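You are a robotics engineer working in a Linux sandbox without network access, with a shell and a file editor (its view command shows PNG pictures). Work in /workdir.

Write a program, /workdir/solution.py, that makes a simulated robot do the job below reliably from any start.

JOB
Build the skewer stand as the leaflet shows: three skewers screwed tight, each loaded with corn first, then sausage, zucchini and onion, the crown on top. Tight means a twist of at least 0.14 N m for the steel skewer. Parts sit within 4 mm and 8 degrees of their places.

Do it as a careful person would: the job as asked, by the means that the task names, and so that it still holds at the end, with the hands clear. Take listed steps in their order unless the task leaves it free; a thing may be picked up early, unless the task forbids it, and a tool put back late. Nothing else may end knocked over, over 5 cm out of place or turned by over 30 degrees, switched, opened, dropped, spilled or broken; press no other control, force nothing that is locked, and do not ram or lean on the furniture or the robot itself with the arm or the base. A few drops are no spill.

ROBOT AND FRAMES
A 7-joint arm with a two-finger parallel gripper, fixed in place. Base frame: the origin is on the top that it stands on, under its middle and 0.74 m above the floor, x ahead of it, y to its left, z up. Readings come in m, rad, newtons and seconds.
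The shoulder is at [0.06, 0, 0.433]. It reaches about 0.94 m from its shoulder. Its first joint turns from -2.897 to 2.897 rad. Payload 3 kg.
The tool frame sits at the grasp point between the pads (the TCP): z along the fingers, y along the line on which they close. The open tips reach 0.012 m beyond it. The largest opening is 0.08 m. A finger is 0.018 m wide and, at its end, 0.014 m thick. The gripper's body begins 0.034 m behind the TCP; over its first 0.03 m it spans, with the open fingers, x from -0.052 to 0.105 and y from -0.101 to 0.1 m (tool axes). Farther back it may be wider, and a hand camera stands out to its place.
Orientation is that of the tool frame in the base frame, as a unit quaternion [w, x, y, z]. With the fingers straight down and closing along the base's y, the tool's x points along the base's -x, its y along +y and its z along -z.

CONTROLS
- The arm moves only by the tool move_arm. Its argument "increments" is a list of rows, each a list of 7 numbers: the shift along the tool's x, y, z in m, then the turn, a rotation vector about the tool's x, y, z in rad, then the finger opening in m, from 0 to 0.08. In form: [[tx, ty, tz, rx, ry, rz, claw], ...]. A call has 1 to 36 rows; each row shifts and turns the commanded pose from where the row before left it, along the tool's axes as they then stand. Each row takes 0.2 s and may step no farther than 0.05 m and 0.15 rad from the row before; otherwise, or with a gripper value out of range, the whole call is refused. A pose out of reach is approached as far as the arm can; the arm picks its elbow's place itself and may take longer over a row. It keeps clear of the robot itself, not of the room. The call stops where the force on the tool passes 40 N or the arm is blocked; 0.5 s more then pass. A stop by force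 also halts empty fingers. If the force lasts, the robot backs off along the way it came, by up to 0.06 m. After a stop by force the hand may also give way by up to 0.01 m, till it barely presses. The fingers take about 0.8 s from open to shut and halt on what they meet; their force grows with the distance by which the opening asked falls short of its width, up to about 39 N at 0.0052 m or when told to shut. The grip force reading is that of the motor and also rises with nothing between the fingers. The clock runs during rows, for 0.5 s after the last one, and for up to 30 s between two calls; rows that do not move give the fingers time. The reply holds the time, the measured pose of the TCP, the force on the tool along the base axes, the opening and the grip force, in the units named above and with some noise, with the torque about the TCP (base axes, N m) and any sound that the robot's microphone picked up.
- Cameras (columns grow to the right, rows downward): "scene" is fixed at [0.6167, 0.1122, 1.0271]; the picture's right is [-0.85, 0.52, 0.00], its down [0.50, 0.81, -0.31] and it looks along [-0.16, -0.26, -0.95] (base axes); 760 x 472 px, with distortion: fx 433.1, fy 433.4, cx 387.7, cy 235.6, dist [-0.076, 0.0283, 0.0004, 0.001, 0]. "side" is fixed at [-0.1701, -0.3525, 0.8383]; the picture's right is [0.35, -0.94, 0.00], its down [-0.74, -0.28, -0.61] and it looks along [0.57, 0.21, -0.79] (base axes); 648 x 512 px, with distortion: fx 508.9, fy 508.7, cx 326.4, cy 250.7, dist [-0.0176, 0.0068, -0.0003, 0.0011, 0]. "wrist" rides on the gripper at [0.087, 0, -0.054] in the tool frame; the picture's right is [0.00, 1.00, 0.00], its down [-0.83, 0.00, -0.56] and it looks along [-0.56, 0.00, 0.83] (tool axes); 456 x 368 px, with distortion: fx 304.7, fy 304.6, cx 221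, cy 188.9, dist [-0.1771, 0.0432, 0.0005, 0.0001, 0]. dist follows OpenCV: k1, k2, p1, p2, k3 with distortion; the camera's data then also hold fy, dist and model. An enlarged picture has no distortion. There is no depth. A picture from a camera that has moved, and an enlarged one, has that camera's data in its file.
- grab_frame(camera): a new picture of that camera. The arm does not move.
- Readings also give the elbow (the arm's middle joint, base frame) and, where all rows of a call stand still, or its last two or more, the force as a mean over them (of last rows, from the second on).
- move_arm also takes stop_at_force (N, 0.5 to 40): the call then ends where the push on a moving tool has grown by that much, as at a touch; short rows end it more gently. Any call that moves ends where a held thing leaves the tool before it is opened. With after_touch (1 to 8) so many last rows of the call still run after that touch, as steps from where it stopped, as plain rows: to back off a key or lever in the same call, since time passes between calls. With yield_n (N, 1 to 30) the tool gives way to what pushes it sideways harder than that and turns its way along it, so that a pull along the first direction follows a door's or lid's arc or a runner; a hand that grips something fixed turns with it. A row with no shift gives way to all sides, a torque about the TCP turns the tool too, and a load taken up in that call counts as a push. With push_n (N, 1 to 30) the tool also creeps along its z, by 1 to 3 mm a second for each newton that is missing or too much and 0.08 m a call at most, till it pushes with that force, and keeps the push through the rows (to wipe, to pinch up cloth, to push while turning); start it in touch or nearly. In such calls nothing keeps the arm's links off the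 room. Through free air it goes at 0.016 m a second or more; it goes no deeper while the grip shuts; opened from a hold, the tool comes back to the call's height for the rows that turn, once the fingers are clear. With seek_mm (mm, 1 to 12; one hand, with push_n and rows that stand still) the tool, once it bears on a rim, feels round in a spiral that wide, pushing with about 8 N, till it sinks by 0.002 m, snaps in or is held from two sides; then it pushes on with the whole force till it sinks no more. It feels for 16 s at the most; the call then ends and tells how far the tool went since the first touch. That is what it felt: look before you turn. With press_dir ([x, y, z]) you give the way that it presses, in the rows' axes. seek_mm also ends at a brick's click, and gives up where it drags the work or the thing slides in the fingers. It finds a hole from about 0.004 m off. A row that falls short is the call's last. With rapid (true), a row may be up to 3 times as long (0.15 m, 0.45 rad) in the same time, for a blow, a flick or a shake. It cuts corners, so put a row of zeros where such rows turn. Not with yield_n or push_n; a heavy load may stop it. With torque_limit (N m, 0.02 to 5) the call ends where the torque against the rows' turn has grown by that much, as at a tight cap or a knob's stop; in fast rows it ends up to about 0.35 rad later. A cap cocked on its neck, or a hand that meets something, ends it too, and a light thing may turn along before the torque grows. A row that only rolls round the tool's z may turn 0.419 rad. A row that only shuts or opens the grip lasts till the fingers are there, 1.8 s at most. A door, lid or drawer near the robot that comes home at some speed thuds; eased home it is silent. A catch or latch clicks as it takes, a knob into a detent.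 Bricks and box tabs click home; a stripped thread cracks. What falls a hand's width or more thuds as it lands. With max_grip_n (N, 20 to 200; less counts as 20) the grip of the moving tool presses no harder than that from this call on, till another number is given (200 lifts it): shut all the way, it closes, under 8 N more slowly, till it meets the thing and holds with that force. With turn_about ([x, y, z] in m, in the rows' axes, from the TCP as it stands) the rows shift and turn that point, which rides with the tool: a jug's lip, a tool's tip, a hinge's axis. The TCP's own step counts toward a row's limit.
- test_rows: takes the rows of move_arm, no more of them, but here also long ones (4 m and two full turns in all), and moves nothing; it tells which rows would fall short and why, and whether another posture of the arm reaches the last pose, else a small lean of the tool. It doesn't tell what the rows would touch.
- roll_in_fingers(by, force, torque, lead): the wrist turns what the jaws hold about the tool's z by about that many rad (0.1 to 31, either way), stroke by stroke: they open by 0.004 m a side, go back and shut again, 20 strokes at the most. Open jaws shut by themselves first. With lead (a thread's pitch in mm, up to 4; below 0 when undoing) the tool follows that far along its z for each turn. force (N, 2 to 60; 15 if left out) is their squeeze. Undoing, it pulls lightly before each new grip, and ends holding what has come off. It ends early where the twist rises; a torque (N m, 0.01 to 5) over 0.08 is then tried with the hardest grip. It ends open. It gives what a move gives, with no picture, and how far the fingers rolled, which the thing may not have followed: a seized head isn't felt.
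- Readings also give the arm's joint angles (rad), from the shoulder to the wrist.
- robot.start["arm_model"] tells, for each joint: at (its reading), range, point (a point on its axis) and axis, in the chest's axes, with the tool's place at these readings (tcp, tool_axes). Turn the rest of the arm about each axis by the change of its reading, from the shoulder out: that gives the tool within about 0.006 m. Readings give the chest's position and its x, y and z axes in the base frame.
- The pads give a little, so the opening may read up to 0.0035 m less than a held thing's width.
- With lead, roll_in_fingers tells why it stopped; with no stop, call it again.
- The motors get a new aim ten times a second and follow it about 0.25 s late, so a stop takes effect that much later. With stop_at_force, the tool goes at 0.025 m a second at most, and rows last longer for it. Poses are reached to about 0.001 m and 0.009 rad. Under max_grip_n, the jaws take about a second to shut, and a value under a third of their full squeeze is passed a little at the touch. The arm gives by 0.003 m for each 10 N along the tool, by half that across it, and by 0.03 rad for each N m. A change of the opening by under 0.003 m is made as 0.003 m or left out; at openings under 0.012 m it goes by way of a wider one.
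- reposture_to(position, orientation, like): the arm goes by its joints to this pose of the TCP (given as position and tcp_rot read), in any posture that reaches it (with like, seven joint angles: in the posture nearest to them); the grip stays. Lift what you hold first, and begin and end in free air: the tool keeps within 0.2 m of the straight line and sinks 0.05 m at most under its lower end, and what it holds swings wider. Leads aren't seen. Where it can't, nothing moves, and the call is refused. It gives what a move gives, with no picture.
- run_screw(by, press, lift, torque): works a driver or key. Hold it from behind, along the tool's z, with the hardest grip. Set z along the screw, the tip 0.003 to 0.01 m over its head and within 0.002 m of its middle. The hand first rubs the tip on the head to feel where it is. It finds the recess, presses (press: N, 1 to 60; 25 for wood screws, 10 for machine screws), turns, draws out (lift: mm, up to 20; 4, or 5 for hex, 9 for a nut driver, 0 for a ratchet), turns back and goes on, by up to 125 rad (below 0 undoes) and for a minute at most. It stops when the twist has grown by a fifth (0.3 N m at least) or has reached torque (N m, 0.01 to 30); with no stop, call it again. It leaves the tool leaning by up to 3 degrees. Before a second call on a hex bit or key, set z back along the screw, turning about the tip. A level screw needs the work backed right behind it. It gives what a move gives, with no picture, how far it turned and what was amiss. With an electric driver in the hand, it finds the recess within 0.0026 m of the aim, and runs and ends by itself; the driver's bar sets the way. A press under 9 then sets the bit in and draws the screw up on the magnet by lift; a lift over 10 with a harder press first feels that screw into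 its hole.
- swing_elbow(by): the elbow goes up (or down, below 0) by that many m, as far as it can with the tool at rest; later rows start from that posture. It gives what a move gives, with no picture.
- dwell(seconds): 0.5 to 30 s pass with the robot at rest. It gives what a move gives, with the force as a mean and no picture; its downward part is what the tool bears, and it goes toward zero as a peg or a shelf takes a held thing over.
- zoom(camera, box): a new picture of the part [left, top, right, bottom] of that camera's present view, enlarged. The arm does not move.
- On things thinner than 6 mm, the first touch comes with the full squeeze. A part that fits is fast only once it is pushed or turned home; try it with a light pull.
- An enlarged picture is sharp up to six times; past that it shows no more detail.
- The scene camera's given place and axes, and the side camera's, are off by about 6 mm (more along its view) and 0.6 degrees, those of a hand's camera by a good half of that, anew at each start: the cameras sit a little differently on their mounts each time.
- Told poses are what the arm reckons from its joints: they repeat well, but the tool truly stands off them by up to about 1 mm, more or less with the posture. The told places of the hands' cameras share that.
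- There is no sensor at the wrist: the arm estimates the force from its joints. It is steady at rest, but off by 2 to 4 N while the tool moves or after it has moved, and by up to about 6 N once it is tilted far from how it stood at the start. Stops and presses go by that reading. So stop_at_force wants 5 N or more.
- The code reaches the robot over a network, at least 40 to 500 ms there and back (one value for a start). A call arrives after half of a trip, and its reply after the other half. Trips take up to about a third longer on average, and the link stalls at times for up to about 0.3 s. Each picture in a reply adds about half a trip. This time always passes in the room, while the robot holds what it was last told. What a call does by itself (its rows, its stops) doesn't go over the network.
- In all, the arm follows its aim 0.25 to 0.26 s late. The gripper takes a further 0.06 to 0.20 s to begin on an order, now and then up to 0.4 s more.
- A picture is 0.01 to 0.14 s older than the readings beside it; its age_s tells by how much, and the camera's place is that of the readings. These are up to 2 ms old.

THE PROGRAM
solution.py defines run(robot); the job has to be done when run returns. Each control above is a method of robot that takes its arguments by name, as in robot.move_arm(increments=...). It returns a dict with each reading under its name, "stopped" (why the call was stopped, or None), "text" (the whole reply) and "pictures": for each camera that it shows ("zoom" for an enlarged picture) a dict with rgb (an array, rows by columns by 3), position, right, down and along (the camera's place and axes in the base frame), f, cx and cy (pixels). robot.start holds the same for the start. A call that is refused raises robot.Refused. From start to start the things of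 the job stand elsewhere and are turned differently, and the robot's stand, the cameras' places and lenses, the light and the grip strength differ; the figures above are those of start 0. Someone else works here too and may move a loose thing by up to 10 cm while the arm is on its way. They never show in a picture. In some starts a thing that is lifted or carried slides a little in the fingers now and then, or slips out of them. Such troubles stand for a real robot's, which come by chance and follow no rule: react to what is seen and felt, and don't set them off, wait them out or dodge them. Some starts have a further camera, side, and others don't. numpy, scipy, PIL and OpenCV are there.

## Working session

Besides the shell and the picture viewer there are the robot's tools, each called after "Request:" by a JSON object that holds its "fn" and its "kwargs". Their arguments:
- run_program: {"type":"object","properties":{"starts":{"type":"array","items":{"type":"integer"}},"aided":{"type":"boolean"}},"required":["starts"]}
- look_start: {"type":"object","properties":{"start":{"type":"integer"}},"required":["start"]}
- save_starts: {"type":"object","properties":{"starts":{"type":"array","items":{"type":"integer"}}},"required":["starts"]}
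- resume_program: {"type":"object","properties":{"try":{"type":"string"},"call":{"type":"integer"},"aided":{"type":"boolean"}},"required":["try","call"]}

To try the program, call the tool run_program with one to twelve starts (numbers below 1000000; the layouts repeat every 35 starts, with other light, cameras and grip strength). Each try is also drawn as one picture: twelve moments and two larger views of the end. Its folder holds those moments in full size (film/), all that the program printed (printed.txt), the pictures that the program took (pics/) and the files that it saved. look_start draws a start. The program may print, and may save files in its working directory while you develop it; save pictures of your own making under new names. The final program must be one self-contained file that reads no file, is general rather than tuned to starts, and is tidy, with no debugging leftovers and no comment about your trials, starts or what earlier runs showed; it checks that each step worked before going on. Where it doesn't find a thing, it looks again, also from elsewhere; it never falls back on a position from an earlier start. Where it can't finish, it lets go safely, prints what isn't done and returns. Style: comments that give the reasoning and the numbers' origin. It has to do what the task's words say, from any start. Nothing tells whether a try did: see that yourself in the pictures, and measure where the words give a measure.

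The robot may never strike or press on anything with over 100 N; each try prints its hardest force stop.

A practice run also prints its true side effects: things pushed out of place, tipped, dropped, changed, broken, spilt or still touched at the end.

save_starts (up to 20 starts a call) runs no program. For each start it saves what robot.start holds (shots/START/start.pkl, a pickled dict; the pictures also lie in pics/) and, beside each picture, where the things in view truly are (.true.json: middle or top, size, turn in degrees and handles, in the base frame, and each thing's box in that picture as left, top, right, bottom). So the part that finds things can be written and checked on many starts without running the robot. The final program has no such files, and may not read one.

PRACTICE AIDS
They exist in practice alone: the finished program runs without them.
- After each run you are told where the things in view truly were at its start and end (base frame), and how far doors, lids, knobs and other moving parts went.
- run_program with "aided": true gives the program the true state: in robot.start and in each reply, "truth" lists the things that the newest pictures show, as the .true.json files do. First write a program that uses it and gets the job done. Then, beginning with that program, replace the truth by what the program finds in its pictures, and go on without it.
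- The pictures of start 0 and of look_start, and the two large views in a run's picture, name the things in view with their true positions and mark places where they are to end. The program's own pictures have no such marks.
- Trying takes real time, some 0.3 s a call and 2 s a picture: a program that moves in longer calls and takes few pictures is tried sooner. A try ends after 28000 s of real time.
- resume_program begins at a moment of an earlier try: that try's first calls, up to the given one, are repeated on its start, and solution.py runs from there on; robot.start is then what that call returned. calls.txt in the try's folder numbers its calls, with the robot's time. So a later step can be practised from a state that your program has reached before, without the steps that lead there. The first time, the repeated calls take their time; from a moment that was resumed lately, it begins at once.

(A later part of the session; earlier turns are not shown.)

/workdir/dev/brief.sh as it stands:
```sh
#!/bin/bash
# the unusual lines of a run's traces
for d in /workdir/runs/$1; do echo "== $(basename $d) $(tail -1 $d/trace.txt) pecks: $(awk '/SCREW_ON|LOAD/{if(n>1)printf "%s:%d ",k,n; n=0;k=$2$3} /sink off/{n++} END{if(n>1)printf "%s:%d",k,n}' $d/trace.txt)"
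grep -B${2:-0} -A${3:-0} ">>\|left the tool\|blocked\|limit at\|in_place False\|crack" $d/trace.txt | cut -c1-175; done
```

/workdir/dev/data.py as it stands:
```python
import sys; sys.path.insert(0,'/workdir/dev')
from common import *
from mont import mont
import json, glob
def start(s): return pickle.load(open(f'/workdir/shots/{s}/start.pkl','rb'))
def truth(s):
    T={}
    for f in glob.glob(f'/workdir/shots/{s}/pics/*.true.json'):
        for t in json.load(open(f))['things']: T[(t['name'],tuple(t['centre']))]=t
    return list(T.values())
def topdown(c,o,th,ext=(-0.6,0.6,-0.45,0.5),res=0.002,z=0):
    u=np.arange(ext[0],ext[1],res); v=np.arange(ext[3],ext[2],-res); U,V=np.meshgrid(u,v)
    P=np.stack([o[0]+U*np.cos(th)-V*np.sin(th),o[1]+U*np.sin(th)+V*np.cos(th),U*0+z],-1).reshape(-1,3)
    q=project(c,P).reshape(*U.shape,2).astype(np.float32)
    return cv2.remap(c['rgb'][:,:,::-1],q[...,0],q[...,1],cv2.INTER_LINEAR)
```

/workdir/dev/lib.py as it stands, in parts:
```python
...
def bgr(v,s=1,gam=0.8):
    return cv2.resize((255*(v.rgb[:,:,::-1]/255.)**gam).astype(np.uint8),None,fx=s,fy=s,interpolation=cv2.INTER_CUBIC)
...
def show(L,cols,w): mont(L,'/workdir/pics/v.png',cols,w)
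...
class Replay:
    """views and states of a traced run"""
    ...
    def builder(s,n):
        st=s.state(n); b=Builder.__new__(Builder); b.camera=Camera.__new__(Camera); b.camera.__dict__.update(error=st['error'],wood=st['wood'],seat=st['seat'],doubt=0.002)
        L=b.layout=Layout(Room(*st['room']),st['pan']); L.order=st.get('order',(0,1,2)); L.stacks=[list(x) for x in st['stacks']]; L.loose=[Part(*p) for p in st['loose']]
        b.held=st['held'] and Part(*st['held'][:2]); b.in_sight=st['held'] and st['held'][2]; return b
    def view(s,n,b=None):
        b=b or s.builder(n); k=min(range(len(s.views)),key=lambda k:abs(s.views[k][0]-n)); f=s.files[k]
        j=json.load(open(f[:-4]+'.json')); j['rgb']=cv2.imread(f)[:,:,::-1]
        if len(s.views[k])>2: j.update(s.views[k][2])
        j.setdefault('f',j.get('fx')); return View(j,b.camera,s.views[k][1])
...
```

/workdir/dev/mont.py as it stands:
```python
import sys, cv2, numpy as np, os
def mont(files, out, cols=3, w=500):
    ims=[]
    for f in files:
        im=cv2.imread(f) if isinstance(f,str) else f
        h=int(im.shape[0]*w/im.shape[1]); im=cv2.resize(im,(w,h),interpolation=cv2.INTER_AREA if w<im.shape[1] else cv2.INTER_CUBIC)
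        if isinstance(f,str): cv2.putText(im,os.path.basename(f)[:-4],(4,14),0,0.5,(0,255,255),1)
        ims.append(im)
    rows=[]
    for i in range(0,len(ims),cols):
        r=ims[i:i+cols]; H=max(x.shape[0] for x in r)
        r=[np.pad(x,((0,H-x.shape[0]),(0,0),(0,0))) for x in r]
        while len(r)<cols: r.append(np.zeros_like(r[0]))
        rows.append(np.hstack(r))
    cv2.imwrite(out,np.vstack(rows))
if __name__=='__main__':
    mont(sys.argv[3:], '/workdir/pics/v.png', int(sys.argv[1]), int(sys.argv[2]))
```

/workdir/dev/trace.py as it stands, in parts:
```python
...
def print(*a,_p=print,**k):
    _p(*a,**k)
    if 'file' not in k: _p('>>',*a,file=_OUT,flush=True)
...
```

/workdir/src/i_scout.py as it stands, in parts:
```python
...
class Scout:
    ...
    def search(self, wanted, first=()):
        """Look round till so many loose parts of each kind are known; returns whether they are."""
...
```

Request:
{"fn": "run_program", "kwargs": {"starts": [22,15,1,27,28,30,31,32], "aided": true}}

```text
start 22: the program ran to its end; ended at 1605 s after 709 calls; force stops 0; side effects: none; picture: runs/043_start22/film.png
truly, at the start (base frame, m): skewer pan middle [0.439, 0.007, 0.013], turned -130.0 degrees; corn wheel middle [0.478, 0.404, 0.014], turned -122.0 degrees; sausage slice middle [0.694, 0.21, 0.022], turned 169.0 degrees; zucchini slice middle [0.401, 0.254, 0.011], turned 136.0 degrees; onion slice middle [0.614, 0.398, 0.012], turned 101.0 degrees; corn wheel middle [0.725, 0.281, 0.014], turned 176.0 degrees; sausage slice middle [0.707, 0.055, 0.022], turned -175.0 degrees; zucchini slice middle [0.601, -0.041, 0.011], turned 72.0 degrees; onion slice middle [0.8, 0.214, 0.012], turned -116.0 degrees; corn wheel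 middle [0.322, 0.171, 0.014], turned -138.0 degrees; sausage slice middle [0.59, 0.284, 0.022], turned -170.0 degrees; zucchini slice middle [0.671, 0.108, 0.02], turned -34.0 degrees; onion slice middle [0.801, 0.093, 0.017], turned 59.0 degrees; skewer crown middle [0.299, -0.091, 0.017], turned -153.0 degrees; steel skewer middle [0.463, -0.164, 0.078], turned -151.0 degrees; steel skewer middle [0.371, -0.219, 0.078], turned -162.0 degrees
truly, at the end (base frame, m): skewer pan middle [0.437, 0.006, 0.013], turned -132.0 degrees; corn wheel middle [0.478, -0.03, 0.046], turned 1.0 degrees; zucchini slice middle [0.406, -0.015, 0.097], turned 102.0 degrees; onion slice middle [0.406, -0.014, 0.12], turned 74.0 degrees; corn wheel middle [0.454, 0.039, 0.046], turned 118.0 degrees; sausage slice middle [0.477, -0.03, 0.073], turned 6.0 degrees; zucchini slice middle [0.478, -0.03, 0.097], turned 85.0 degrees; onion slice middle [0.455, 0.039, 0.12], turned -74.0 degrees; corn wheel middle [0.406, -0.015, 0.046], turned -179.0 degrees; sausage slice middle [0.406, -0.014, 0.073], turned -125.0 degrees; zucchini slice middle [0.454, 0.039, 0.097], turned -23.0 degrees; onion slice middle [0.477, -0.03, 0.12], turned -98.0 degrees; skewer crown middle [0.454, -0.009, 0.149], turned -132.0 degrees; steel skewer middle [0.455, 0.039, 0.092], turned 77.0 degrees; steel skewer middle [0.477, -0.03, 0.092], turned -65.0 degrees; steel skewer middle [0.406, -0.015, 0.092], turned 33.0 degrees
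Skewer 3 was turned till the pads slipped, but felt like 0.11 N m only.
Try 1 to put corn on skewer 1 failed: stopped in row 4: the held thing left the tool; the commanded pose is now the measured one
pull sausage [ 0.0281 -0.053   0.    ]
The stand is built.

start 15: the program ran to its end; ended at 1231 s after 649 calls; force stops 0; side effects: none; picture: runs/043_start15/film.png
truly, at the start (base frame, m): skewer pan middle [0.349, -0.094, 0.013], turned -134.0 degrees; corn wheel middle [0.583, -0.057, 0.023], turned -138.0 degrees; sausage slice middle [0.37, 0.116, 0.019], turned -148.0 degrees; zucchini slice middle [0.8, -0.018, 0.011], turned 23.0 degrees; onion slice middle [0.675, 0.138, 0.012], turned -149.0 degrees; corn wheel middle [0.327, 0.255, 0.014], turned -4.0 degrees; sausage slice middle [0.52, -0.014, 0.022], turned 96.0 degrees; zucchini slice middle [0.532, -0.111, 0.02], turned -25.0 degrees; onion slice middle [0.48, -0.163, 0.012], turned -133.0 degrees; corn wheel middle [0.524, 0.172, 0.023], turned -6.0 degrees; sausage slice middle [0.276, 0.036, 0.013], turned 50.0 degrees; zucchini slice middle [0.574, 0.246, 0.011], turned 26.0 degrees; onion slice middle [0.728, -0.103, 0.012], turned 165.0 degrees; skewer crown middle [0.158, -0.248, 0.017], turned -129.0 degrees; steel skewer middle [0.389, -0.239, 0.078], turned -153.0 degrees; steel skewer middle [0.298, -0.33, 0.078], turned -157.0 degrees
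truly, at the end (base frame, m): skewer pan middle [0.335, -0.086, 0.013], turned -138.0 degrees; corn wheel middle [0.356, -0.054, 0.046], turned -89.0 degrees; sausage slice middle [0.303, -0.103, 0.073], turned 120.0 degrees; zucchini slice middle [0.356, -0.054, 0.097], turned 117.0 degrees; onion slice middle [0.371, -0.125, 0.12], turned -55.0 degrees; corn wheel middle [0.302, -0.103, 0.046], turned -22.0 degrees; sausage slice middle [0.371, -0.125, 0.073], turned 86.0 degrees; zucchini slice middle [0.302, -0.103, 0.097], turned -102.0 degrees; onion slice middle [0.302, -0.102, 0.12], turned -75.0 degrees; corn wheel middle [0.372, -0.125, 0.046], turned -54.0 degrees; sausage slice middle [0.357, -0.054, 0.073], turned 72.0 degrees; zucchini slice middle [0.372, -0.126, 0.097], turned 113.0 degrees; onion slice middle [0.356, -0.054, 0.12], turned 154.0 degrees; skewer crown middle [0.347, -0.084, 0.149], turned -18.0 degrees; steel skewer middle [0.302, -0.103, 0.092], turned -103.0 degrees; steel skewer middle [0.371, -0.126, 0.092], turned -78.0 degrees
Try 1 to screw on skewer 1 failed: stopped in row 10: the held thing left the tool; the commanded pose is now the measured one
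Try 1 to put sausage on skewer 1 failed: the sausage does not look as it should
Try 1 to put onion on skewer 1 failed: there is no way to put the onion on
The stand is built.

start 1: the program ran to its end; ended at 714 s after 398 calls; force stops 0; side effects: none; picture: runs/043_start1/film.png
truly, at the start (base frame, m): skewer pan middle [0.214, -0.361, 0.013], turned -178.0 degrees; corn wheel middle [0.604, -0.125, 0.014], turned -86.0 degrees; sausage slice middle [0.362, -0.224, 0.022], turned 36.0 degrees; zucchini slice middle [0.623, -0.416, 0.011], turned 179.0 degrees; onion slice middle [0.49, -0.135, 0.012], turned -133.0 degrees; corn wheel middle [0.282, -0.208, 0.014], turned 39.0 degrees; sausage slice middle [0.561, -0.463, 0.022], turned 44.0 degrees; zucchini slice middle [0.512, -0.229, 0.02], turned 60.0 degrees; onion slice middle [0.578, -0.3, 0.017], turned -179.0 degrees; corn wheel middle [0.324, -0.085, 0.014], turned -58.0 degrees; sausage slice middle [0.537, -0.542, 0.013], turned 153.0 degrees; zucchini slice middle [0.461, -0.432, 0.02], turned 85.0 degrees; onion slice middle [0.475, -0.304, 0.021], turned 154.0 degrees; skewer crown middle [-0.011, -0.311, 0.017], turned -168.0 degrees; steel skewer middle [0.068, -0.425, 0.078], turned 163.0 degrees; steel skewer middle [0.006, -0.417, 0.078], turned 158.0 degrees
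truly, at the end (base frame, m): skewer pan middle [0.214, -0.36, 0.013], turned -179.0 degrees; corn wheel middle [0.25, -0.35, 0.046], turned 140.0 degrees; sausage slice middle [0.177, -0.351, 0.073], turned 117.0 degrees; zucchini slice middle [0.623, -0.416, 0.011], turned 179.0 degrees; onion slice middle [0.49, -0.135, 0.012], turned -133.0 degrees; corn wheel middle [0.215, -0.414, 0.046], turned 115.0 degrees; sausage slice middle [0.561, -0.463, 0.022], turned 44.0 degrees; zucchini slice middle [0.512, -0.229, 0.02], turned 60.0 degrees; onion slice middle [0.578, -0.3, 0.017], turned -179.0 degrees; corn wheel middle [0.176, -0.351, 0.046], turned -33.0 degrees; sausage slice middle [0.215, -0.414, 0.073], turned -176.0 degrees; zucchini slice middle [0.461, -0.432, 0.02], turned 85.0 degrees; onion slice middle [0.475, -0.304, 0.021], turned 154.0 degrees; skewer crown middle [-0.011, -0.311, 0.017], turned -168.0 degrees; steel skewer middle [0.215, -0.414, 0.092], turned -53.0 degrees; steel skewer middle [0.177, -0.352, 0.092], turned 23.0 degrees
Try 1 to put sausage on skewer 2 failed: the sausage does not look as it should
Try 1 to put sausage on skewer 3 failed: there is no way to reach the sausage
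Try 2 to put sausage on skewer 3 failed: there is no clear way
Try 3 to put sausage on skewer 3 failed: there is no clear way
Try 4 to put sausage on skewer 3 failed: there is no clear way
Try 5 to put sausage on skewer 3 failed: there is no clear way
Try 6 to put sausage on skewer 3 failed: there is no clear way
Try 7 to put sausage on skewer 3 failed: there is no clear way
Try 8 to put sausage on skewer 3 failed: there is no clear way
Try 1 to take the hand away failed: there is no clear way
Try 2 to take the hand away failed: there is no clear way
Try 3 to take the hand away failed: there is no clear way
Try 4 to take the hand away failed: there is no clear way
Try 5 to take the hand away failed: there is no clear way
Try 6 to take the hand away failed: there is no clear way
Try 7 to take the hand away failed: there is no clear way
Try 8 to take the hand away failed: there is no clear way
Not done: put sausage on skewer 3, put zucchini on skewer 1, put zucchini on skewer 2, put zucchini on skewer 3, put onion on skewer 1, put onion on skewer 2, put onion on skewer 3, put the crown on.

start 27: the program ran to its end; ended at 1695 s after 768 calls; force stops 0; side effects: none; picture: runs/043_start27/film.png
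truly, at the start (base frame, m): skewer pan middle [0.48, -0.031, 0.013], turned -131.0 degrees; corn wheel middle [0.798, -0.009, 0.014], turned 79.0 degrees; sausage slice middle [0.669, 0.048, 0.022], turned 132.0 degrees; zucchini slice middle [0.39, 0.248, 0.011], turned 34.0 degrees; onion slice middle [0.57, 0.089, 0.021], turned 49.0 degrees; corn wheel middle [0.417, 0.336, 0.014], turned 56.0 degrees; sausage slice middle [0.745, 0.29, 0.013], turned -102.0 degrees; zucchini slice middle [0.634, 0.266, 0.02], turned -19.0 degrees; onion slice middle [0.829, 0.126, 0.017], turned 97.0 degrees; corn wheel middle [0.288, 0.021, 0.014], turned -37.0 degrees; sausage slice middle [0.655, 0.388, 0.013], turned -137.0 degrees; zucchini slice middle [0.542, 0.391, 0.011], turned 12.0 degrees; onion slice middle [0.811, 0.227, 0.012], turned 34.0 degrees; skewer crown middle [0.29, -0.174, 0.017], turned -165.0 degrees; steel skewer middle [0.424, -0.183, 0.078], turned -114.0 degrees; steel skewer middle [0.397, -0.235, 0.078], turned -105.0 degrees
truly, at the end (base frame, m): skewer pan middle [0.479, -0.03, 0.013], turned -131.0 degrees; corn wheel middle [0.496, 0.004, 0.046], turned 45.0 degrees; zucchini slice middle [0.448, -0.05, 0.097], turned -104.0 degrees; onion slice middle [0.447, -0.051, 0.12], turned -30.0 degrees; corn wheel middle [0.519, -0.065, 0.046], turned 164.0 degrees; sausage slice middle [0.496, 0.004, 0.073], turned -8.0 degrees; zucchini slice middle [0.496, 0.004, 0.097], turned 7.0 degrees; onion slice middle [0.519, -0.065, 0.12], turned -132.0 degrees; corn wheel middle [0.447, -0.051, 0.046], turned -18.0 degrees; sausage slice middle [0.518, -0.065, 0.073], turned -71.0 degrees; zucchini slice middle [0.518, -0.065, 0.097],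 turned 129.0 degrees; onion slice middle [0.495, 0.004, 0.12], turned 52.0 degrees; skewer crown middle [0.495, -0.044, 0.149], turned -131.0 degrees; steel skewer middle [0.519, -0.065, 0.092], turned -35.0 degrees; steel skewer middle [0.496, 0.004, 0.092], turned 48.0 degrees; steel skewer middle [0.448, -0.051, 0.092], turned -18.0 degrees
Skewer 3 was turned till the pads slipped, but felt like 0.10 N m only.
The stand is built.

start 28: the program ran to its end; ended at 1015 s after 538 calls; force stops 0; side effects: none; picture: runs/043_start28/film.png
truly, at the start (base frame, m): skewer pan middle [0.229, -0.313, 0.013], turned -177.0 degrees; corn wheel middle [0.316, -0.144, 0.014], turned -94.0 degrees; sausage slice middle [0.384, -0.263, 0.022], turned -128.0 degrees; zucchini slice middle [0.628, -0.301, 0.011], turned -11.0 degrees; onion slice middle [0.506, -0.548, 0.012], turned -43.0 degrees; corn wheel middle [0.461, -0.345, 0.023], turned 78.0 degrees; sausage slice middle [0.388, -0.34, 0.022], turned 15.0 degrees; zucchini slice middle [0.547, -0.316, 0.02], turned 128.0 degrees; onion slice middle [0.617, -0.482, 0.012], turned -168.0 degrees; corn wheel middle [0.437, -0.14, 0.014], turned -12.0 degrees; sausage slice middle [0.545, -0.226, 0.022], turned 70.0 degrees; zucchini slice middle [0.25, -0.456, 0.011], turned -85.0 degrees; onion slice middle [0.512, -0.416, 0.021], turned -153.0 degrees; skewer crown middle [0.032, -0.231, 0.017], turned -158.0 degrees; steel skewer middle [0.094, -0.446, 0.078], turned -162.0 degrees; steel skewer middle [0.05, -0.394, 0.078], turned 154.0 degrees
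truly, at the end (base frame, m): skewer pan middle [0.23, -0.313, 0.013], turned -178.0 degrees; corn wheel middle [0.194, -0.304, 0.046], turned -77.0 degrees; sausage slice middle [0.193, -0.304, 0.073], turned -110.0 degrees; zucchini slice middle [0.266, -0.302, 0.097], turned 81.0 degrees; onion slice middle [0.232, -0.366, 0.12], turned -176.0 degrees; corn wheel middle [0.267, -0.301, 0.046], turned 35.0 degrees; sausage slice middle [0.232, -0.366, 0.073], turned -13.0 degrees; zucchini slice middle [0.233, -0.366, 0.097], turned -157.0 degrees; onion slice middle [0.267, -0.302, 0.12], turned 59.0 degrees; corn wheel middle [0.232, -0.366, 0.046], turned 125.0 degrees; sausage slice middle [0.266, -0.302, 0.073], turned 44.0 degrees; zucchini slice middle [0.193, -0.305, 0.097], turned 0.0 degrees; onion slice middle [0.194, -0.304, 0.12], turned 173.0 degrees; skewer crown middle [0.239, -0.319, 0.149], turned -58.0 degrees; steel skewer middle [0.266, -0.302, 0.092], turned -27.0 degrees; steel skewer middle [0.194, -0.304, 0.092], turned -31.0 degrees
The stand is built.

start 30: the program ran to its end; ended at 1102 s after 626 calls; force stops 0; side effects: none; picture: runs/043_start30/film.png
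truly, at the start (base frame, m): skewer pan middle [0.312, -0.366, 0.013], turned -179.0 degrees; corn wheel middle [0.637, -0.245, 0.023], turned -9.0 degrees; sausage slice middle [0.534, -0.043, 0.013], turned -58.0 degrees; zucchini slice middle [0.732, -0.207, 0.011], turned 114.0 degrees; onion slice middle [0.589, -0.601, 0.012], turned -98.0 degrees; corn wheel middle [0.719, -0.328, 0.014], turned 35.0 degrees; sausage slice middle [0.605, -0.389, 0.022], turned 9.0 degrees; zucchini slice middle [0.552, -0.256, 0.02], turned 21.0 degrees; onion slice middle [0.598, -0.531, 0.012], turned 77.0 degrees; corn wheel middle [0.539, -0.118, 0.014], turned 64.0 degrees; sausage slice middle [0.465, -0.332, 0.022], turned 133.0 degrees; zucchini slice middle [0.681, -0.531, 0.011], turned 108.0 degrees; onion slice middle [0.484, -0.392, 0.021], turned 176.0 degrees; skewer crown middle [0.273, -0.105, 0.017], turned -101.0 degrees; steel skewer middle [0.142, -0.334, 0.078], turned 158.0 degrees; steel skewer middle [0.117, -0.414, 0.078], turned 140.0 degrees
truly, at the end (base frame, m): skewer pan middle [0.311, -0.367, 0.013], turned 180.0 degrees; corn wheel middle [0.311, -0.42, 0.046], turned 111.0 degrees; sausage slice middle [0.275, -0.357, 0.073], turned 157.0 degrees; zucchini slice middle [0.275, -0.357, 0.097], turned 77.0 degrees; onion slice middle [0.347, -0.357, 0.12], turned 37.0 degrees; corn wheel middle [0.347, -0.357, 0.046], turned 133.0 degrees; sausage slice middle [0.347, -0.357, 0.073], turned 123.0 degrees; zucchini slice middle [0.347, -0.357, 0.097], turned 129.0 degrees; onion slice middle [0.311, -0.42, 0.12], turned -59.0 degrees; corn wheel middle [0.275, -0.357, 0.046], turned 85.0 degrees; sausage slice middle [0.311, -0.42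, 0.073], turned -90.0 degrees; zucchini slice middle [0.311, -0.42, 0.097], turned -154.0 degrees; onion slice middle [0.274, -0.357, 0.12], turned -138.0 degrees; skewer crown middle [0.311, -0.389, 0.149], turned -180.0 degrees; steel skewer middle [0.275, -0.357, 0.092], turned -90.0 degrees; steel skewer middle [0.348, -0.357, 0.092], turned -63.0 degrees
Try 1 to put zucchini on skewer 1 failed: the zucchini does not look as it should
Try 2 to put zucchini on skewer 1 failed: the zucchini has slid in the fingers
Try 1 to put zucchini on skewer 3 failed: the zucchini is not where it was
pull onion [0.0393 0.0809 0.    ]
The stand is built.

start 31: the program ran to its end; ended at 1272 s after 656 calls; force stops 0; side effects: none; picture: runs/043_start31/film.png
truly, at the start (base frame, m): skewer pan middle [0.33, -0.313, 0.013], turned 180.0 degrees; corn wheel middle [0.679, -0.07, 0.014], turned 152.0 degrees; sausage slice middle [0.553, -0.196, 0.022], turned 137.0 degrees; zucchini slice middle [0.3, -0.133, 0.011], turned 115.0 degrees; onion slice middle [0.604, -0.567, 0.012], turned -73.0 degrees; corn wheel middle [0.72, -0.173, 0.014], turned -57.0 degrees; sausage slice middle [0.556, -0.409, 0.022], turned 87.0 degrees; zucchini slice middle [0.337, -0.451, 0.011], turned -167.0 degrees; onion slice middle [0.725, -0.333, 0.012], turned -152.0 degrees; corn wheel middle [0.486, -0.345, 0.023], turned -79.0 degrees; sausage slice middle [0.726, -0.52, 0.013], turned 152.0 degrees; zucchini slice middle [0.465, -0.071, 0.011], turned -122.0 degrees; onion slice middle [0.48, -0.446, 0.021], turned -49.0 degrees; skewer crown middle [0.135, -0.193, 0.017], turned -168.0 degrees; steel skewer middle [0.211, -0.422, 0.078], turned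 170.0 degrees; steel skewer middle [0.14, -0.44, 0.078], turned 162.0 degrees
truly, at the end (base frame, m): skewer pan middle [0.329, -0.314, 0.013], turned 179.0 degrees; corn wheel middle [0.328, -0.367, 0.046], turned -89.0 degrees; sausage slice middle [0.329, -0.368, 0.073], turned -102.0 degrees; zucchini slice middle [0.293, -0.304, 0.097], turned -30.0 degrees; onion slice middle [0.366, -0.305, 0.12], turned -113.0 degrees; corn wheel middle [0.366, -0.305, 0.046], turned 38.0 degrees; sausage slice middle [0.292, -0.304, 0.073], turned -11.0 degrees; zucchini slice middle [0.366, -0.305, 0.097], turned -105.0 degrees; onion slice middle [0.329, -0.367, 0.12], turned -47.0 degrees; corn wheel middle [0.293, -0.304, 0.046], turned -65.0 degrees; sausage slice middle [0.367, -0.305, 0.073], turned -69.0 degrees; zucchini slice middle [0.329, -0.367, 0.097], turned -4.0 degrees; onion slice middle [0.293, -0.304, 0.12], turned -12.0 degrees; skewer crown middle [0.33, -0.336, 0.149], turned 180.0 degrees; steel skewer middle [0.366, -0.305, 0.092], turned 35.0 degrees; steel skewer middle [0.293, -0.304, 0.092], turned -162.0 degrees
Try 1 to put sausage on skewer 3 failed: the sausage does not look as it should
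pull sausage [-0.0296  0.0522  0.    ]
Try 2 to put sausage on skewer 3 failed: the sausage is not where it was
The stand is built.

start 32: the program ran to its end; ended at 1048 s after 554 calls; force stops 0; side effects: none; picture: runs/043_start32/film.png
truly, at the start (base frame, m): skewer pan middle [0.275, -0.31, 0.013], turned -179.0 degrees; corn wheel middle [0.347, -0.135, 0.014], turned 165.0 degrees; sausage slice middle [0.544, -0.491, 0.018], turned 27.0 degrees; zucchini slice middle [0.451, -0.094, 0.011], turned 27.0 degrees; onion slice middle [0.667, -0.195, 0.012], turned 126.0 degrees; corn wheel middle [0.435, -0.216, 0.023], turned 168.0 degrees; sausage slice middle [0.528, -0.405, 0.022], turned 100.0 degrees; zucchini slice middle [0.585, -0.363, 0.02], turned 95.0 degrees; onion slice middle [0.672, -0.327, 0.012], turned 77.0 degrees; corn wheel middle [0.572, -0.58, 0.014], turned -82.0 degrees; sausage slice middle [0.303, -0.443, 0.013], turned 81.0 degrees; zucchini slice middle [0.586, -0.205, 0.02], turned 20.0 degrees; onion slice middle [0.43, -0.445, 0.021], turned -49.0 degrees; skewer crown middle [0.053, -0.222, 0.017], turned -160.0 degrees; steel skewer middle [0.14, -0.458, 0.078], turned -171.0 degrees; steel skewer middle [0.059, -0.405, 0.078], turned 164.0 degrees
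truly, at the end (base frame, m): skewer pan middle [0.277, -0.311, 0.013], turned 179.0 degrees; sausage slice middle [0.313, -0.302, 0.073], turned -114.0 degrees; onion slice middle [0.275, -0.365, 0.12], turned -145.0 degrees; corn wheel middle [0.275, -0.365, 0.046], turned -74.0 degrees; sausage slice middle [0.275, -0.364, 0.073], turned 144.0 degrees; zucchini slice middle [0.313, -0.303, 0.097], turned -100.0 degrees; onion slice middle [0.313, -0.303, 0.12], turned -164.0 degrees; corn wheel middle [0.314, -0.303, 0.046], turned -131.0 degrees; sausage slice middle [0.24, -0.301, 0.073], turned 148.0 degrees; zucchini slice middle [0.275, -0.365, 0.097], turned 130.0 degrees; onion slice middle [0.241, -0.301, 0.12], turned 33.0 degrees; skewer crown middle [0.285, -0.318, 0.149], turned -62.0 degrees; steel skewer middle [0.275, -0.365, 0.092], turned -98.0 degrees; steel skewer middle [0.24, -0.301, 0.092], turned -1.0 degrees; steel skewer middle [0.313, -0.303, 0.092], turned -40.0 degrees; leaflet middle [0.28, -0.594, 0.133], turned 180.0 degrees
The stand is built.
```

```bash
cd /workdir; for d in runs/043_*; do echo "== $d $(grep -h GRIP $d/trace.txt | cut -d' ' -f3)"; grep -h "TIGHTEN\|reach foot\|twist -\?0\.[0-9][0-9] \|  yaw" $d/trace.txt | python3 -c "
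import sys,re
for l in sys.stdin:
    if 'TIGHTEN' in l: print(l.split()[-1],end='')
    elif 'reach foot' in l: m=re.search(r'gap (\d+) side (\S+) \[\((\S+),',l); y0=None if m[3]=='None' else float(m[3]); print('  gap',m[1],m[2],end=': '); n=0
    elif 'yaw' in l:
        m=re.search(r'yaw \((\S+),.* F \[(.*)\]',l); y=None if m[1]=='None' else float(m[1]); F=[float(x) for x in m[2].split()]
        print('%s(%s,%d)'%('?' if None in (y,y0) else '%.0f'%((y0-y+180)%360-180),tw,(F[0]**2+F[1]**2)**.5),end=' '); n+=1
        if n==5: print()
    elif re.search(r'  twist',l): tw=l.split()[2]
"; done
```

```text
== runs/043_start1 38.6
0  gap 17 +1: 15(0.24,1) 18(0.46,2) 18(0.47,3) 18(0.43,2) 18(0.47,1) 
1  gap 16 +1: 14(0.25,2) 17(0.15,4) 17(0.21,4) 17(0.28,4) 17(0.34,4) 
2  gap 16 +1: ?(0.27,2) ?(0.41,2) ?(0.29,2) ?(0.34,2) ?(0.39,2) 
== runs/043_start15 36.5
0  gap 17 +1: 14(0.30,5) 15(0.26,2) 15(0.23,2) 15(0.25,2) 15(0.29,2) 
1  gap 16 +1: 15(0.15,1) 18(0.43,4) 18(0.38,1) 18(0.41,4) 18(0.30,2) 
2  gap 16 +1: ?(0.35,6) ?(0.30,5) ?(0.22,2) ?(0.21,5) ?(0.42,4) 
== runs/043_start22 25.7
0  gap 17 +1: ?(0.08,3) ?(0.28,3) ?(0.29,3) ?(0.21,1) ?(0.17,3) 
1  gap 12 +1: 15(0.08,1) 18(0.26,4) 19(0.24,6) 19(0.20,8) 19(0.29,8) 
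2  gap 16 +1: 12(0.08,1) 17(0.18,2) 20(0.16,2) 22(0.11,1) 22(0.10,3) 
  gap 16 +1: 0(0.04,3) 0(0.21,1) 0(0.14,1) 0(0.09,1) 0(0.14,1) 
  gap 16 +1: 0(0.12,4) 0(0.14,6) 0(-0.01,8) 0(0.19,12) 0(0.16,12) 
== runs/043_start27 30.8
0  gap 17 +1: ?(0.21,2) ?(0.33,2) ?(0.07,4) ?(0.12,0) ?(0.08,3) 
  gap 17 +1: ?(0.09,1) ?(0.26,4) ?(0.26,6) ?(0.24,8) ?(0.39,10) 
1  gap 16 +1: 9(0.01,5) 20(0.22,2) 20(0.12,3) 20(0.25,1) 20(0.34,2) 
2  gap 13 +1: 13(0.11,0) 16(0.14,5) 16(0.18,2) 18(0.01,2) 18(0.07,4) 
  gap 13 +1: 2(0.11,3) 4(0.05,1) 3(0.08,2) 3(0.08,2) 4(0.19,2) 
  gap 13 +1: 0(0.03,4) 0(0.23,5) 0(0.00,7) 0(0.18,9) 1(0.12,11) 
== runs/043_start28 20.7
0  gap 17 +1: 10(0.24,2) 13(0.31,4) 16(0.24,2) 22(0.24,2) 22(0.21,4) 
1  gap 16 +1: ?(0.16,1) ?(0.33,4) ?(0.22,1) ?(0.28,0) ?(0.07,2) 
2  gap 16 +1: 10(0.26,4) 18(0.11,5) 22(0.05,10) 21(0.21,12) 21(0.26,11) 
== runs/043_start30 36.9
0  gap 17 +1: 12(0.38,6) 18(0.41,6) 18(0.28,10) 18(0.36,12) 18(0.32,17) 
1  gap 15 +1: ?(0.31,7) ?(0.23,4) ?(0.35,4) ?(0.39,2) ?(0.47,4) 
2  gap 16 +1: 14(0.31,2) 18(0.48,2) 18(0.20,6) 18(0.43,2) 18(0.35,1) 
== runs/043_start31 32.9
0  gap 17 +1: 12(0.35,2) 20(0.41,1) 20(0.35,1) 20(0.43,2) 20(0.30,2) 
1  gap 12 +1: ?(0.18,2) ?(0.12,3) ?(0.26,2) ?(-0.03,2) ?(0.07,2) 
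  gap 12 +1: ?(0.17,6) ?(0.12,4) ?(0.14,7) ?(0.24,6) ?(0.38,10) 
2  gap 16 +1: 11(0.28,2) 21(0.16,2) 21(0.12,3) 21(0.22,1) 21(0.28,2) 
== runs/043_start32 38.3
0  gap 17 +1: 6(0.39,2) 18(0.28,4) 18(0.30,2) 18(0.22,3) 18(0.43,3) 
1  gap 16 +1: 14(0.29,1) 19(0.32,4) 19(0.15,5) 19(0.19,7) 18(0.23,4) 
2  gap 16 +1: ?(0.23,9) ?(0.45,17) ?(0.28,9) ?(0.44,1) ?(0.28,5) 
```

```bash
cd /workdir; bash dev/brief.sh '043_*' 2 1 | cut -c1-170 | head -150
```

```text
== 043_start1 398/714 END real 589 cpu 41 pecks: 
354/643   reposture from [ 1.    0.55 -2.25  2.62  0.52  0.96 -1.15]
364/660   locate 2 sausage False [ 0.564 -0.465  0.   ] tilt 0 true-est [-2.8  1.9  9. ] tilt 0
>> Try 1 to put sausage on skewer 2 failed: the sausage does not look as it should
373/673   follow_pan [ 0.3 -0.1] -0.10 deg true-est [0.3 0.2 0. ] tilt 0
--
394/709   elbow -0.62 -> -0.59 q3 0.64 [-0.5  0.  -0.2]
397/712   locate 2 sausage True [ 0.547 -0.463  0.007] tilt 28 true-est [7.6 0.  3.4] tilt 0
>> Try 1 to put sausage on skewer 3 failed: there is no way to reach the sausage
>> Try 2 to put sausage on skewer 3 failed: there is no clear way
>> Try 3 to put sausage on skewer 3 failed: there is no clear way
>> Try 4 to put sausage on skewer 3 failed: there is no clear way
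>> Try 5 to put sausage on skewer 3 failed: there is no clear way
>> Try 6 to put sausage on skewer 3 failed: there is no clear way
>> Try 7 to put sausage on skewer 3 failed: there is no clear way
>> Try 8 to put sausage on skewer 3 failed: there is no clear way
>> Try 1 to take the hand away failed: there is no clear way
>> Try 2 to take the hand away failed: there is no clear way
>> Try 3 to take the hand away failed: there is no clear way
>> Try 4 to take the hand away failed: there is no clear way
>> Try 5 to take the hand away failed: there is no clear way
>> Try 6 to take the hand away failed: there is no clear way
>> Try 7 to take the hand away failed: there is no clear way
>> Try 8 to take the hand away failed: there is no clear way
>> Not done: put sausage on skewer 3, put zucchini on skewer 1, put zucchini on skewer 2, put zucchini on skewer 3, put onion on skewer 1, put onion on skewer 2, put onio
398/714 END real 589 cpu 41
== 043_start15 649/1231 END real 1021 cpu 71 pecks: 
73/106   ! stopped in row 14: touch z 0.153 F [-0.4, -2.0, -0.5]
73/106   sink off [-0.1 -0.2] -> [-0.6 -0.2] z 0.0171
94/220   ! stopped in row 10: the held thing left the tool z 0.1525 F [1.4, 1.6, -2.0]
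>> Try 1 to screw on skewer 1 failed: stopped in row 10: the held thing left the tool; the commanded pose is now the measured one
104/233   follow_pan [-13.5   5.8] -3.01 deg true-est [ 0.2 -1.1  0. ] tilt 0
--
378/812   locate 1 sausage False [0.278 0.037 0.   ] tilt 0 true-est [-1.8 -1.3  0. ] tilt 0
380/815   locate 2 sausage False [0.278 0.037 0.   ] tilt 0 true-est [-1.8 -1.3  0. ] tilt 0
>> Try 1 to put sausage on skewer 1 failed: the sausage does not look as it should
389/828   follow_pan [ 0.1 -0.2] -0.09 deg true-est [-0.4 -0.9  0. ] tilt 0
--
533/1056   locate 2 onion True [ 0.48  -0.162  0.   ] tilt 0 true-est [-0.1 -0.6  0. ] tilt 0
533/1056   plan gap 14 lean 0.15 r 0.45 twist -31 q3 -0.06
>> Try 1 to put onion on skewer 1 failed: there is no way to put the onion on
545/1072   follow_pan [0.2 0. ] -0.11 deg true-est [-0.2 -1.1  0. ] tilt 0
--
647/1228   in_place True looks 5 true-est [-3.3 17.8  0. ] tilt 0
649/1231   elbow -0.25 -> -0.17 q3 -0.37 [-0.1 -0.1 -0.2]
>> The stand is built.
649/1231 END real 1021 cpu 71
== 043_start22 709/1605 END real 1313 cpu 69 pecks: LOADsausage:2 
409/1062     yaw (209.0, ([0.437, 0.006], -132.0)) F [-11.   5.   4.]
418/1078   follow_pan [ 0.3 -0.3] -0.11 deg true-est [ 0.1 -0.3  0. ] tilt 0
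>> Skewer 3 was turned till the pads slipped, but felt like 0.11 N m only.
418/1078   skewer [(0.092, 77.0, 0)]
--
423/1087   locate 2 corn True [0.321 0.171 0.   ] tilt 0 true-est [0.8 0.2 0. ] tilt 0
423/1087   plan gap 30 lean 0.30 r 0.31 twist -33 q3 -0.13
427/1095   ! stopped in row 4: the held thing left the tool z 0.122 F [1.5, -1.8, -1.6]
>> Try 1 to put corn on skewer 1 failed: stopped in row 4: the held thing left the tool; the commanded pose is now the measured one
438/1115   follow_pan [0.1 0.2] 0.02 deg true-est [-0.  -0.5  0. ] tilt 0
--
497/1219   in_place True looks 1 true-est [ 0.1 -0.9  0. ] tilt 0
497/1219 LOAD sausage 0
>> pull sausage [ 0.0281 -0.053   0.    ]
500/1242   elbow 0.25 -> 0.16 q3 -0.41 [ 0.3 -0.3  0.1]
--
704/1598   sink off [-0.   0.1] -> [ 0.2 -0. ] z 0.1465
708/1602   in_place True looks 1 true-est [0.4 0.2 0. ] tilt 0
>> The stand is built.
709/1605 END real 1313 cpu 69
== 043_start27 768/1695 END real 1352 cpu 55 pecks: LOADonion:3 
460/1124     yaw (179.0, ([0.479, -0.03], -131.0)) F [-11.   0.   4.]
469/1141   follow_pan [0.  0.2] -0.05 deg true-est [ 0.5 -0.9  0. ] tilt 0
>> Skewer 3 was turned till the pads slipped, but felt like 0.10 N m only.
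469/1141   skewer [(0.092, 48.0, 0)]
--
763/1686   sink off [ 0.3 -0.3] -> [-0.1 -0. ] z 0.1471
767/1691   in_place True looks 1 true-est [-0.3 -0.5  0. ] tilt 0
>> The stand is built.
768/1695 END real 1352 cpu 55
== 043_start28 538/1015 END real 865 cpu 53 pecks: 
536/1010   in_place True looks 1 true-est [ 7.8 16.   0. ] tilt 0
538/1015   elbow -0.42 -> -0.25 q3 -0.52 [ 0.1 -0.1  0. ]
>> The stand is built.
538/1015 END real 865 cpu 53
== 043_start30 626/1102 END real 1017 cpu 74 pecks: SCREW_ON1:2 LOADonion:2 
422/776 LOAD zucchini 0
427/782   locate 2 zucchini False [ 0.551 -0.256  0.009] tilt 0 true-est [-40.9 -30.1   0. ] tilt 0
>> Try 1 to put zucchini on skewer 1 failed: the zucchini does not look as it should
436/794   follow_pan [ 0.1 -0.3] -0.10 deg true-est [-0.3 -1.1  0. ] tilt 0
--
441/803   plan gap 9 lean 0.30 r 0.70 twist 17 q3 0.10
448/813   held o 0.0394 ref-est [ 0.1 -0.4 -0.1] now-ref [1.1 0.  1.5] 0.7 deg s0.15 true-est [ 0.1 -0.7 -9.1] tilt 0
>> Try 2 to put zucchini on skewer 1 failed: the zucchini has slid in the fingers
457/824   follow_pan [-0.1  0.1] 0.05 deg true-est [-0.2 -1.2  0. ] tilt 0
--
501/891   in_place True looks 1 true-est [-0.1 -0.3  0. ] tilt 0
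501/891 LOAD zucchini 2
>> Try 1 to put zucchini on skewer 3 failed: the zucchini is not where it was
512/905   follow_pan [0. 0.] -0.14 deg true-est [-0.3 -1.1  0. ] tilt 0
--
573/998   in_place True looks 1 true-est [0.1 0.  0. ] tilt 0
573/998 LOAD onion 2
>> pull onion [0.0393 0.0809 0.    ]
576/1026   elbow -0.36 -> -0.24 q3 0.27 [-0.2 -0.4  0. ]
--
621/1096   sink off [ 0.3 -0.3] -> [ 0.2 -0.1] z 0.1480
625/1100   in_place True looks 1 true-est [-0.  -0.4  0. ] tilt 0
>> The stand is built.
626/1102 END real 1017 cpu 74
== 043_start31 656/1272 END real 1061 cpu 66 pecks: 
454/918   elbow 0.21 -> 0.16 q3 -0.41 [0.1 0.3 0. ]
457/921   locate 2 sausage False [ 0.725 -0.519  0.   ] tilt 0 true-est [-15.2  78.3   0. ] tilt 0
>> Try 1 to put sausage on skewer 3 failed: the sausage does not look as it should
466/937   follow_pan [ 0.3 -0.6] 0.02 deg true-est [-0.3 -0.6  0. ] tilt 0
466/937 LOAD sausage 2
>> pull sausage [-0.0296  0.0522  0.    ]
>> Try 2 to put sausage on skewer 3 failed: the sausage is not where it was
477/970   follow_pan [-0.   0.2] -0.01 deg true-est [-0.3 -0.7  0. ] tilt 0
--
635/1240   sink off [ 0.1 -0.1] -> [0.3 0. ] z 0.1322
655/1269   in_place True looks 5 true-est [ 0.1 -0.5  0. ] tilt 0
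>> The stand is built.
656/1272 END real 1061 cpu 66
== 043_start32 554/1048 END real 920 cpu 52 pecks: LOADonion:3 
549/1041   sink off [-0.7 -0.2] -> [0.  0.1] z 0.1463
553/1044   in_place True looks 1 true-est [ 9.3 16.3  0. ] tilt 0
>> The stand is built.
554/1048 END real 920 cpu 52
```

```bash
cd /workdir; sed -n '/LOAD sausage 1/,$p' runs/043_start1/trace.txt | cut -c1-170 | head -40; cd dev; cat > t68.py <<'EOF'
from lib import *
R=Replay('043_start1')
for c in R.calls:
    if 352<=c[0]<=398: print(c[0],c[2],np.round(c[3],3) if c[3] else '',np.round(c[5],2) if c[5] else '',c[9] or '')
L=[]
for n in (361,364,395,397):
    b=R.builder(n); v=R.view(n,b); L.append(bgr(v,1.5))
show(L,2,680)
EOF
OMP_NUM_THREADS=1 python3 t68.py
```

```text
353/640 LOAD sausage 1
354/643   elbow 0.45 -> 0.45 q3 -2.25 [0. 0. 0.]
354/643   reposture from [ 1.    0.55 -2.25  2.62  0.52  0.96 -1.15]
364/660   locate 2 sausage False [ 0.564 -0.465  0.   ] tilt 0 true-est [-2.8  1.9  9. ] tilt 0
>> Try 1 to put sausage on skewer 2 failed: the sausage does not look as it should
373/673   follow_pan [ 0.3 -0.1] -0.10 deg true-est [0.3 0.2 0. ] tilt 0
373/673 LOAD sausage 1
378/680   locate 2 sausage True [ 0.537 -0.542  0.   ] tilt 0 true-est [-0.2  0.1 -0. ] tilt 0
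378/680   plan gap 21 lean 0.00 r 0.72 twist 109 q3 0.03
385/690   held o 0.0307 ref-est [-0.   0.2 -0.1] now-ref [-0.1 -0.   0.1] 0.3 deg s0.83 true-est [ 0.5  0.4 -0.3] tilt 0
387/697   sink off [-0.1 -0. ] -> [ 0.7 -0. ] z 0.1291
391/700   in_place True looks 1 true-est [0.4 0.2 0. ] tilt 0
391/700 LOAD sausage 2
394/709   elbow -0.62 -> -0.59 q3 0.64 [-0.5  0.  -0.2]
397/712   locate 2 sausage True [ 0.547 -0.463  0.007] tilt 28 true-est [7.6 0.  3.4] tilt 0
>> Try 1 to put sausage on skewer 3 failed: there is no way to reach the sausage
>> Try 2 to put sausage on skewer 3 failed: there is no clear way
>> Try 3 to put sausage on skewer 3 failed: there is no clear way
>> Try 4 to put sausage on skewer 3 failed: there is no clear way
>> Try 5 to put sausage on skewer 3 failed: there is no clear way
>> Try 6 to put sausage on skewer 3 failed: there is no clear way
>> Try 7 to put sausage on skewer 3 failed: there is no clear way
>> Try 8 to put sausage on skewer 3 failed: there is no clear way
>> Try 1 to take the hand away failed: there is no clear way
>> Try 2 to take the hand away failed: there is no clear way
>> Try 3 to take the hand away failed: there is no clear way
>> Try 4 to take the hand away failed: there is no clear way
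>> Try 5 to take the hand away failed: there is no clear way
>> Try 6 to take the hand away failed: there is no clear way
>> Try 7 to take the hand away failed: there is no clear way
>> Try 8 to take the hand away failed: there is no clear way
>> Not done: put sausage on skewer 3, put zucchini on skewer 1, put zucchini on skewer 2, put zucchini on skewer 3, put onion on skewer 1, put onion on skewer 2, put onio
398/714 END real 589 cpu 41
352 move_arm [ 0.177 -0.351  0.21 ] [ 0.61  0.08 -1.81  2.81  0.21  0.36 -0.9 ] 
353 grab_frame   
354 move_arm [ 0.186 -0.379  0.36 ] [ 1.    0.55 -2.25  2.62  0.52  0.96 -1.15] 
355 reposture_to [ 0.186 -0.38   0.36 ] [-1.04 -0.36 -0.21  2.64 -0.1   0.85 -0.67] 
356 move_arm [ 0.186 -0.38   0.36 ] [-1.04 -0.36 -0.21  2.64 -0.1   0.85 -0.67] 
357 test_rows   
358 move_arm [ 0.563 -0.467  0.21 ] [-0.69  0.78 -0.04  1.47 -0.13  1.07 -0.64] 
359 grab_frame   
360 test_rows   
361 move_arm [ 0.563 -0.463  0.211] [-0.74  0.68 -0.01  1.66  0.01  0.81 -0.36] 
362 grab_frame   
363 move_arm [ 0.564 -0.465  0.065] [-0.74  0.99 -0.01  1.54  0.02  0.61 -0.36] 
364 grab_frame   
365 move_arm [ 0.564 -0.464  0.209] [-0.73  0.69 -0.02  1.66  0.02  0.8  -0.36] 
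366 move_arm [ 0.214 -0.371  0.211] [-0.91  0.04 -0.26  2.72  0.02  0.38 -0.31] 
367 move_arm [ 0.214 -0.372  0.21 ] [-0.91  0.05 -0.26  2.72  0.05  0.37 -0.34] 
368 grab_frame   
369 move_arm [ 0.213 -0.372  0.21 ] [-0.91  0.05 -0.26  2.72  0.02  0.38 -0.32] 
370 move_arm [ 0.214 -0.372  0.21 ] [-0.96  0.05 -0.22  2.72  0.03  0.37 -1.62] 
371 move_arm [ 0.214 -0.372  0.211] [-0.96  0.05 -0.22  2.72  0.03  0.38 -1.62] 
372 grab_frame   
373 move_arm [ 0.214 -0.372  0.21 ] [-0.96  0.05 -0.22  2.72  0.03  0.37 -1.63] 
374 test_rows   
375 move_arm [ 0.537 -0.54   0.209] [-0.87  0.8   0.03  1.46 -0.04  0.89 -1.87] 
376 grab_frame   
377 move_arm [ 0.537 -0.542  0.061] [-0.87  1.1   0.03  1.32 -0.04  0.72 -1.87] 
378 grab_frame   
379 move_arm [ 0.537 -0.542  0.016] [-0.87  1.22  0.03  1.22 -0.04  0.7  -1.87] 
380 move_arm [ 0.537 -0.542  0.016] [-0.87  1.22  0.03  1.22 -0.04  0.7  -1.87] 
381 grab_frame   
382 move_arm [ 0.537 -0.542  0.21 ] [-0.89  0.8   0.05  1.46 -0.04  0.89 -1.88] 
383 test_rows   
384 move_arm [ 0.216 -0.414  0.194] [-1.3   0.18  0.08  2.59 -0.04  0.37 -2.78] 
385 grab_frame   
386 move_arm [ 0.214 -0.414  0.194] [-1.3   0.18  0.08  2.59 -0.04  0.37 -2.78] 
387 move_arm [ 0.215 -0.414  0.145] [-1.29  0.33  0.06  2.56 -0.07  0.25 -2.75] 
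388 move_arm [ 0.215 -0.414  0.145] [-1.29  0.33  0.06  2.56 -0.07  0.25 -2.75] 
389 move_arm [ 0.215 -0.414  0.21 ] [-1.31  0.13  0.09  2.59 -0.02  0.42 -2.79] 
390 move_arm [ 0.215 -0.414  0.21 ] [-1.31  0.13  0.09  2.59 -0.04  0.42 -2.77] 
391 grab_frame   
392 test_rows   
393 move_arm [ 0.564 -0.465  0.21 ] [-1.48  0.81  0.66  1.97 -0.68  0.05 -3.3 ] 
394 swing_elbow [ 0.564 -0.465  0.21 ] [-1.45  0.79  0.64  1.99 -0.57  0.03 -3.39] 
395 grab_frame   
396 move_arm [ 0.559 -0.462  0.073] [-1.28  1.08  0.42  1.81 -0.71 -0.13 -3.31] 
397 grab_frame   
398 move_arm [ 0.56  -0.464  0.219] [-1.52  0.8   0.69  1.98 -0.71  0.08 -3.27] 
```

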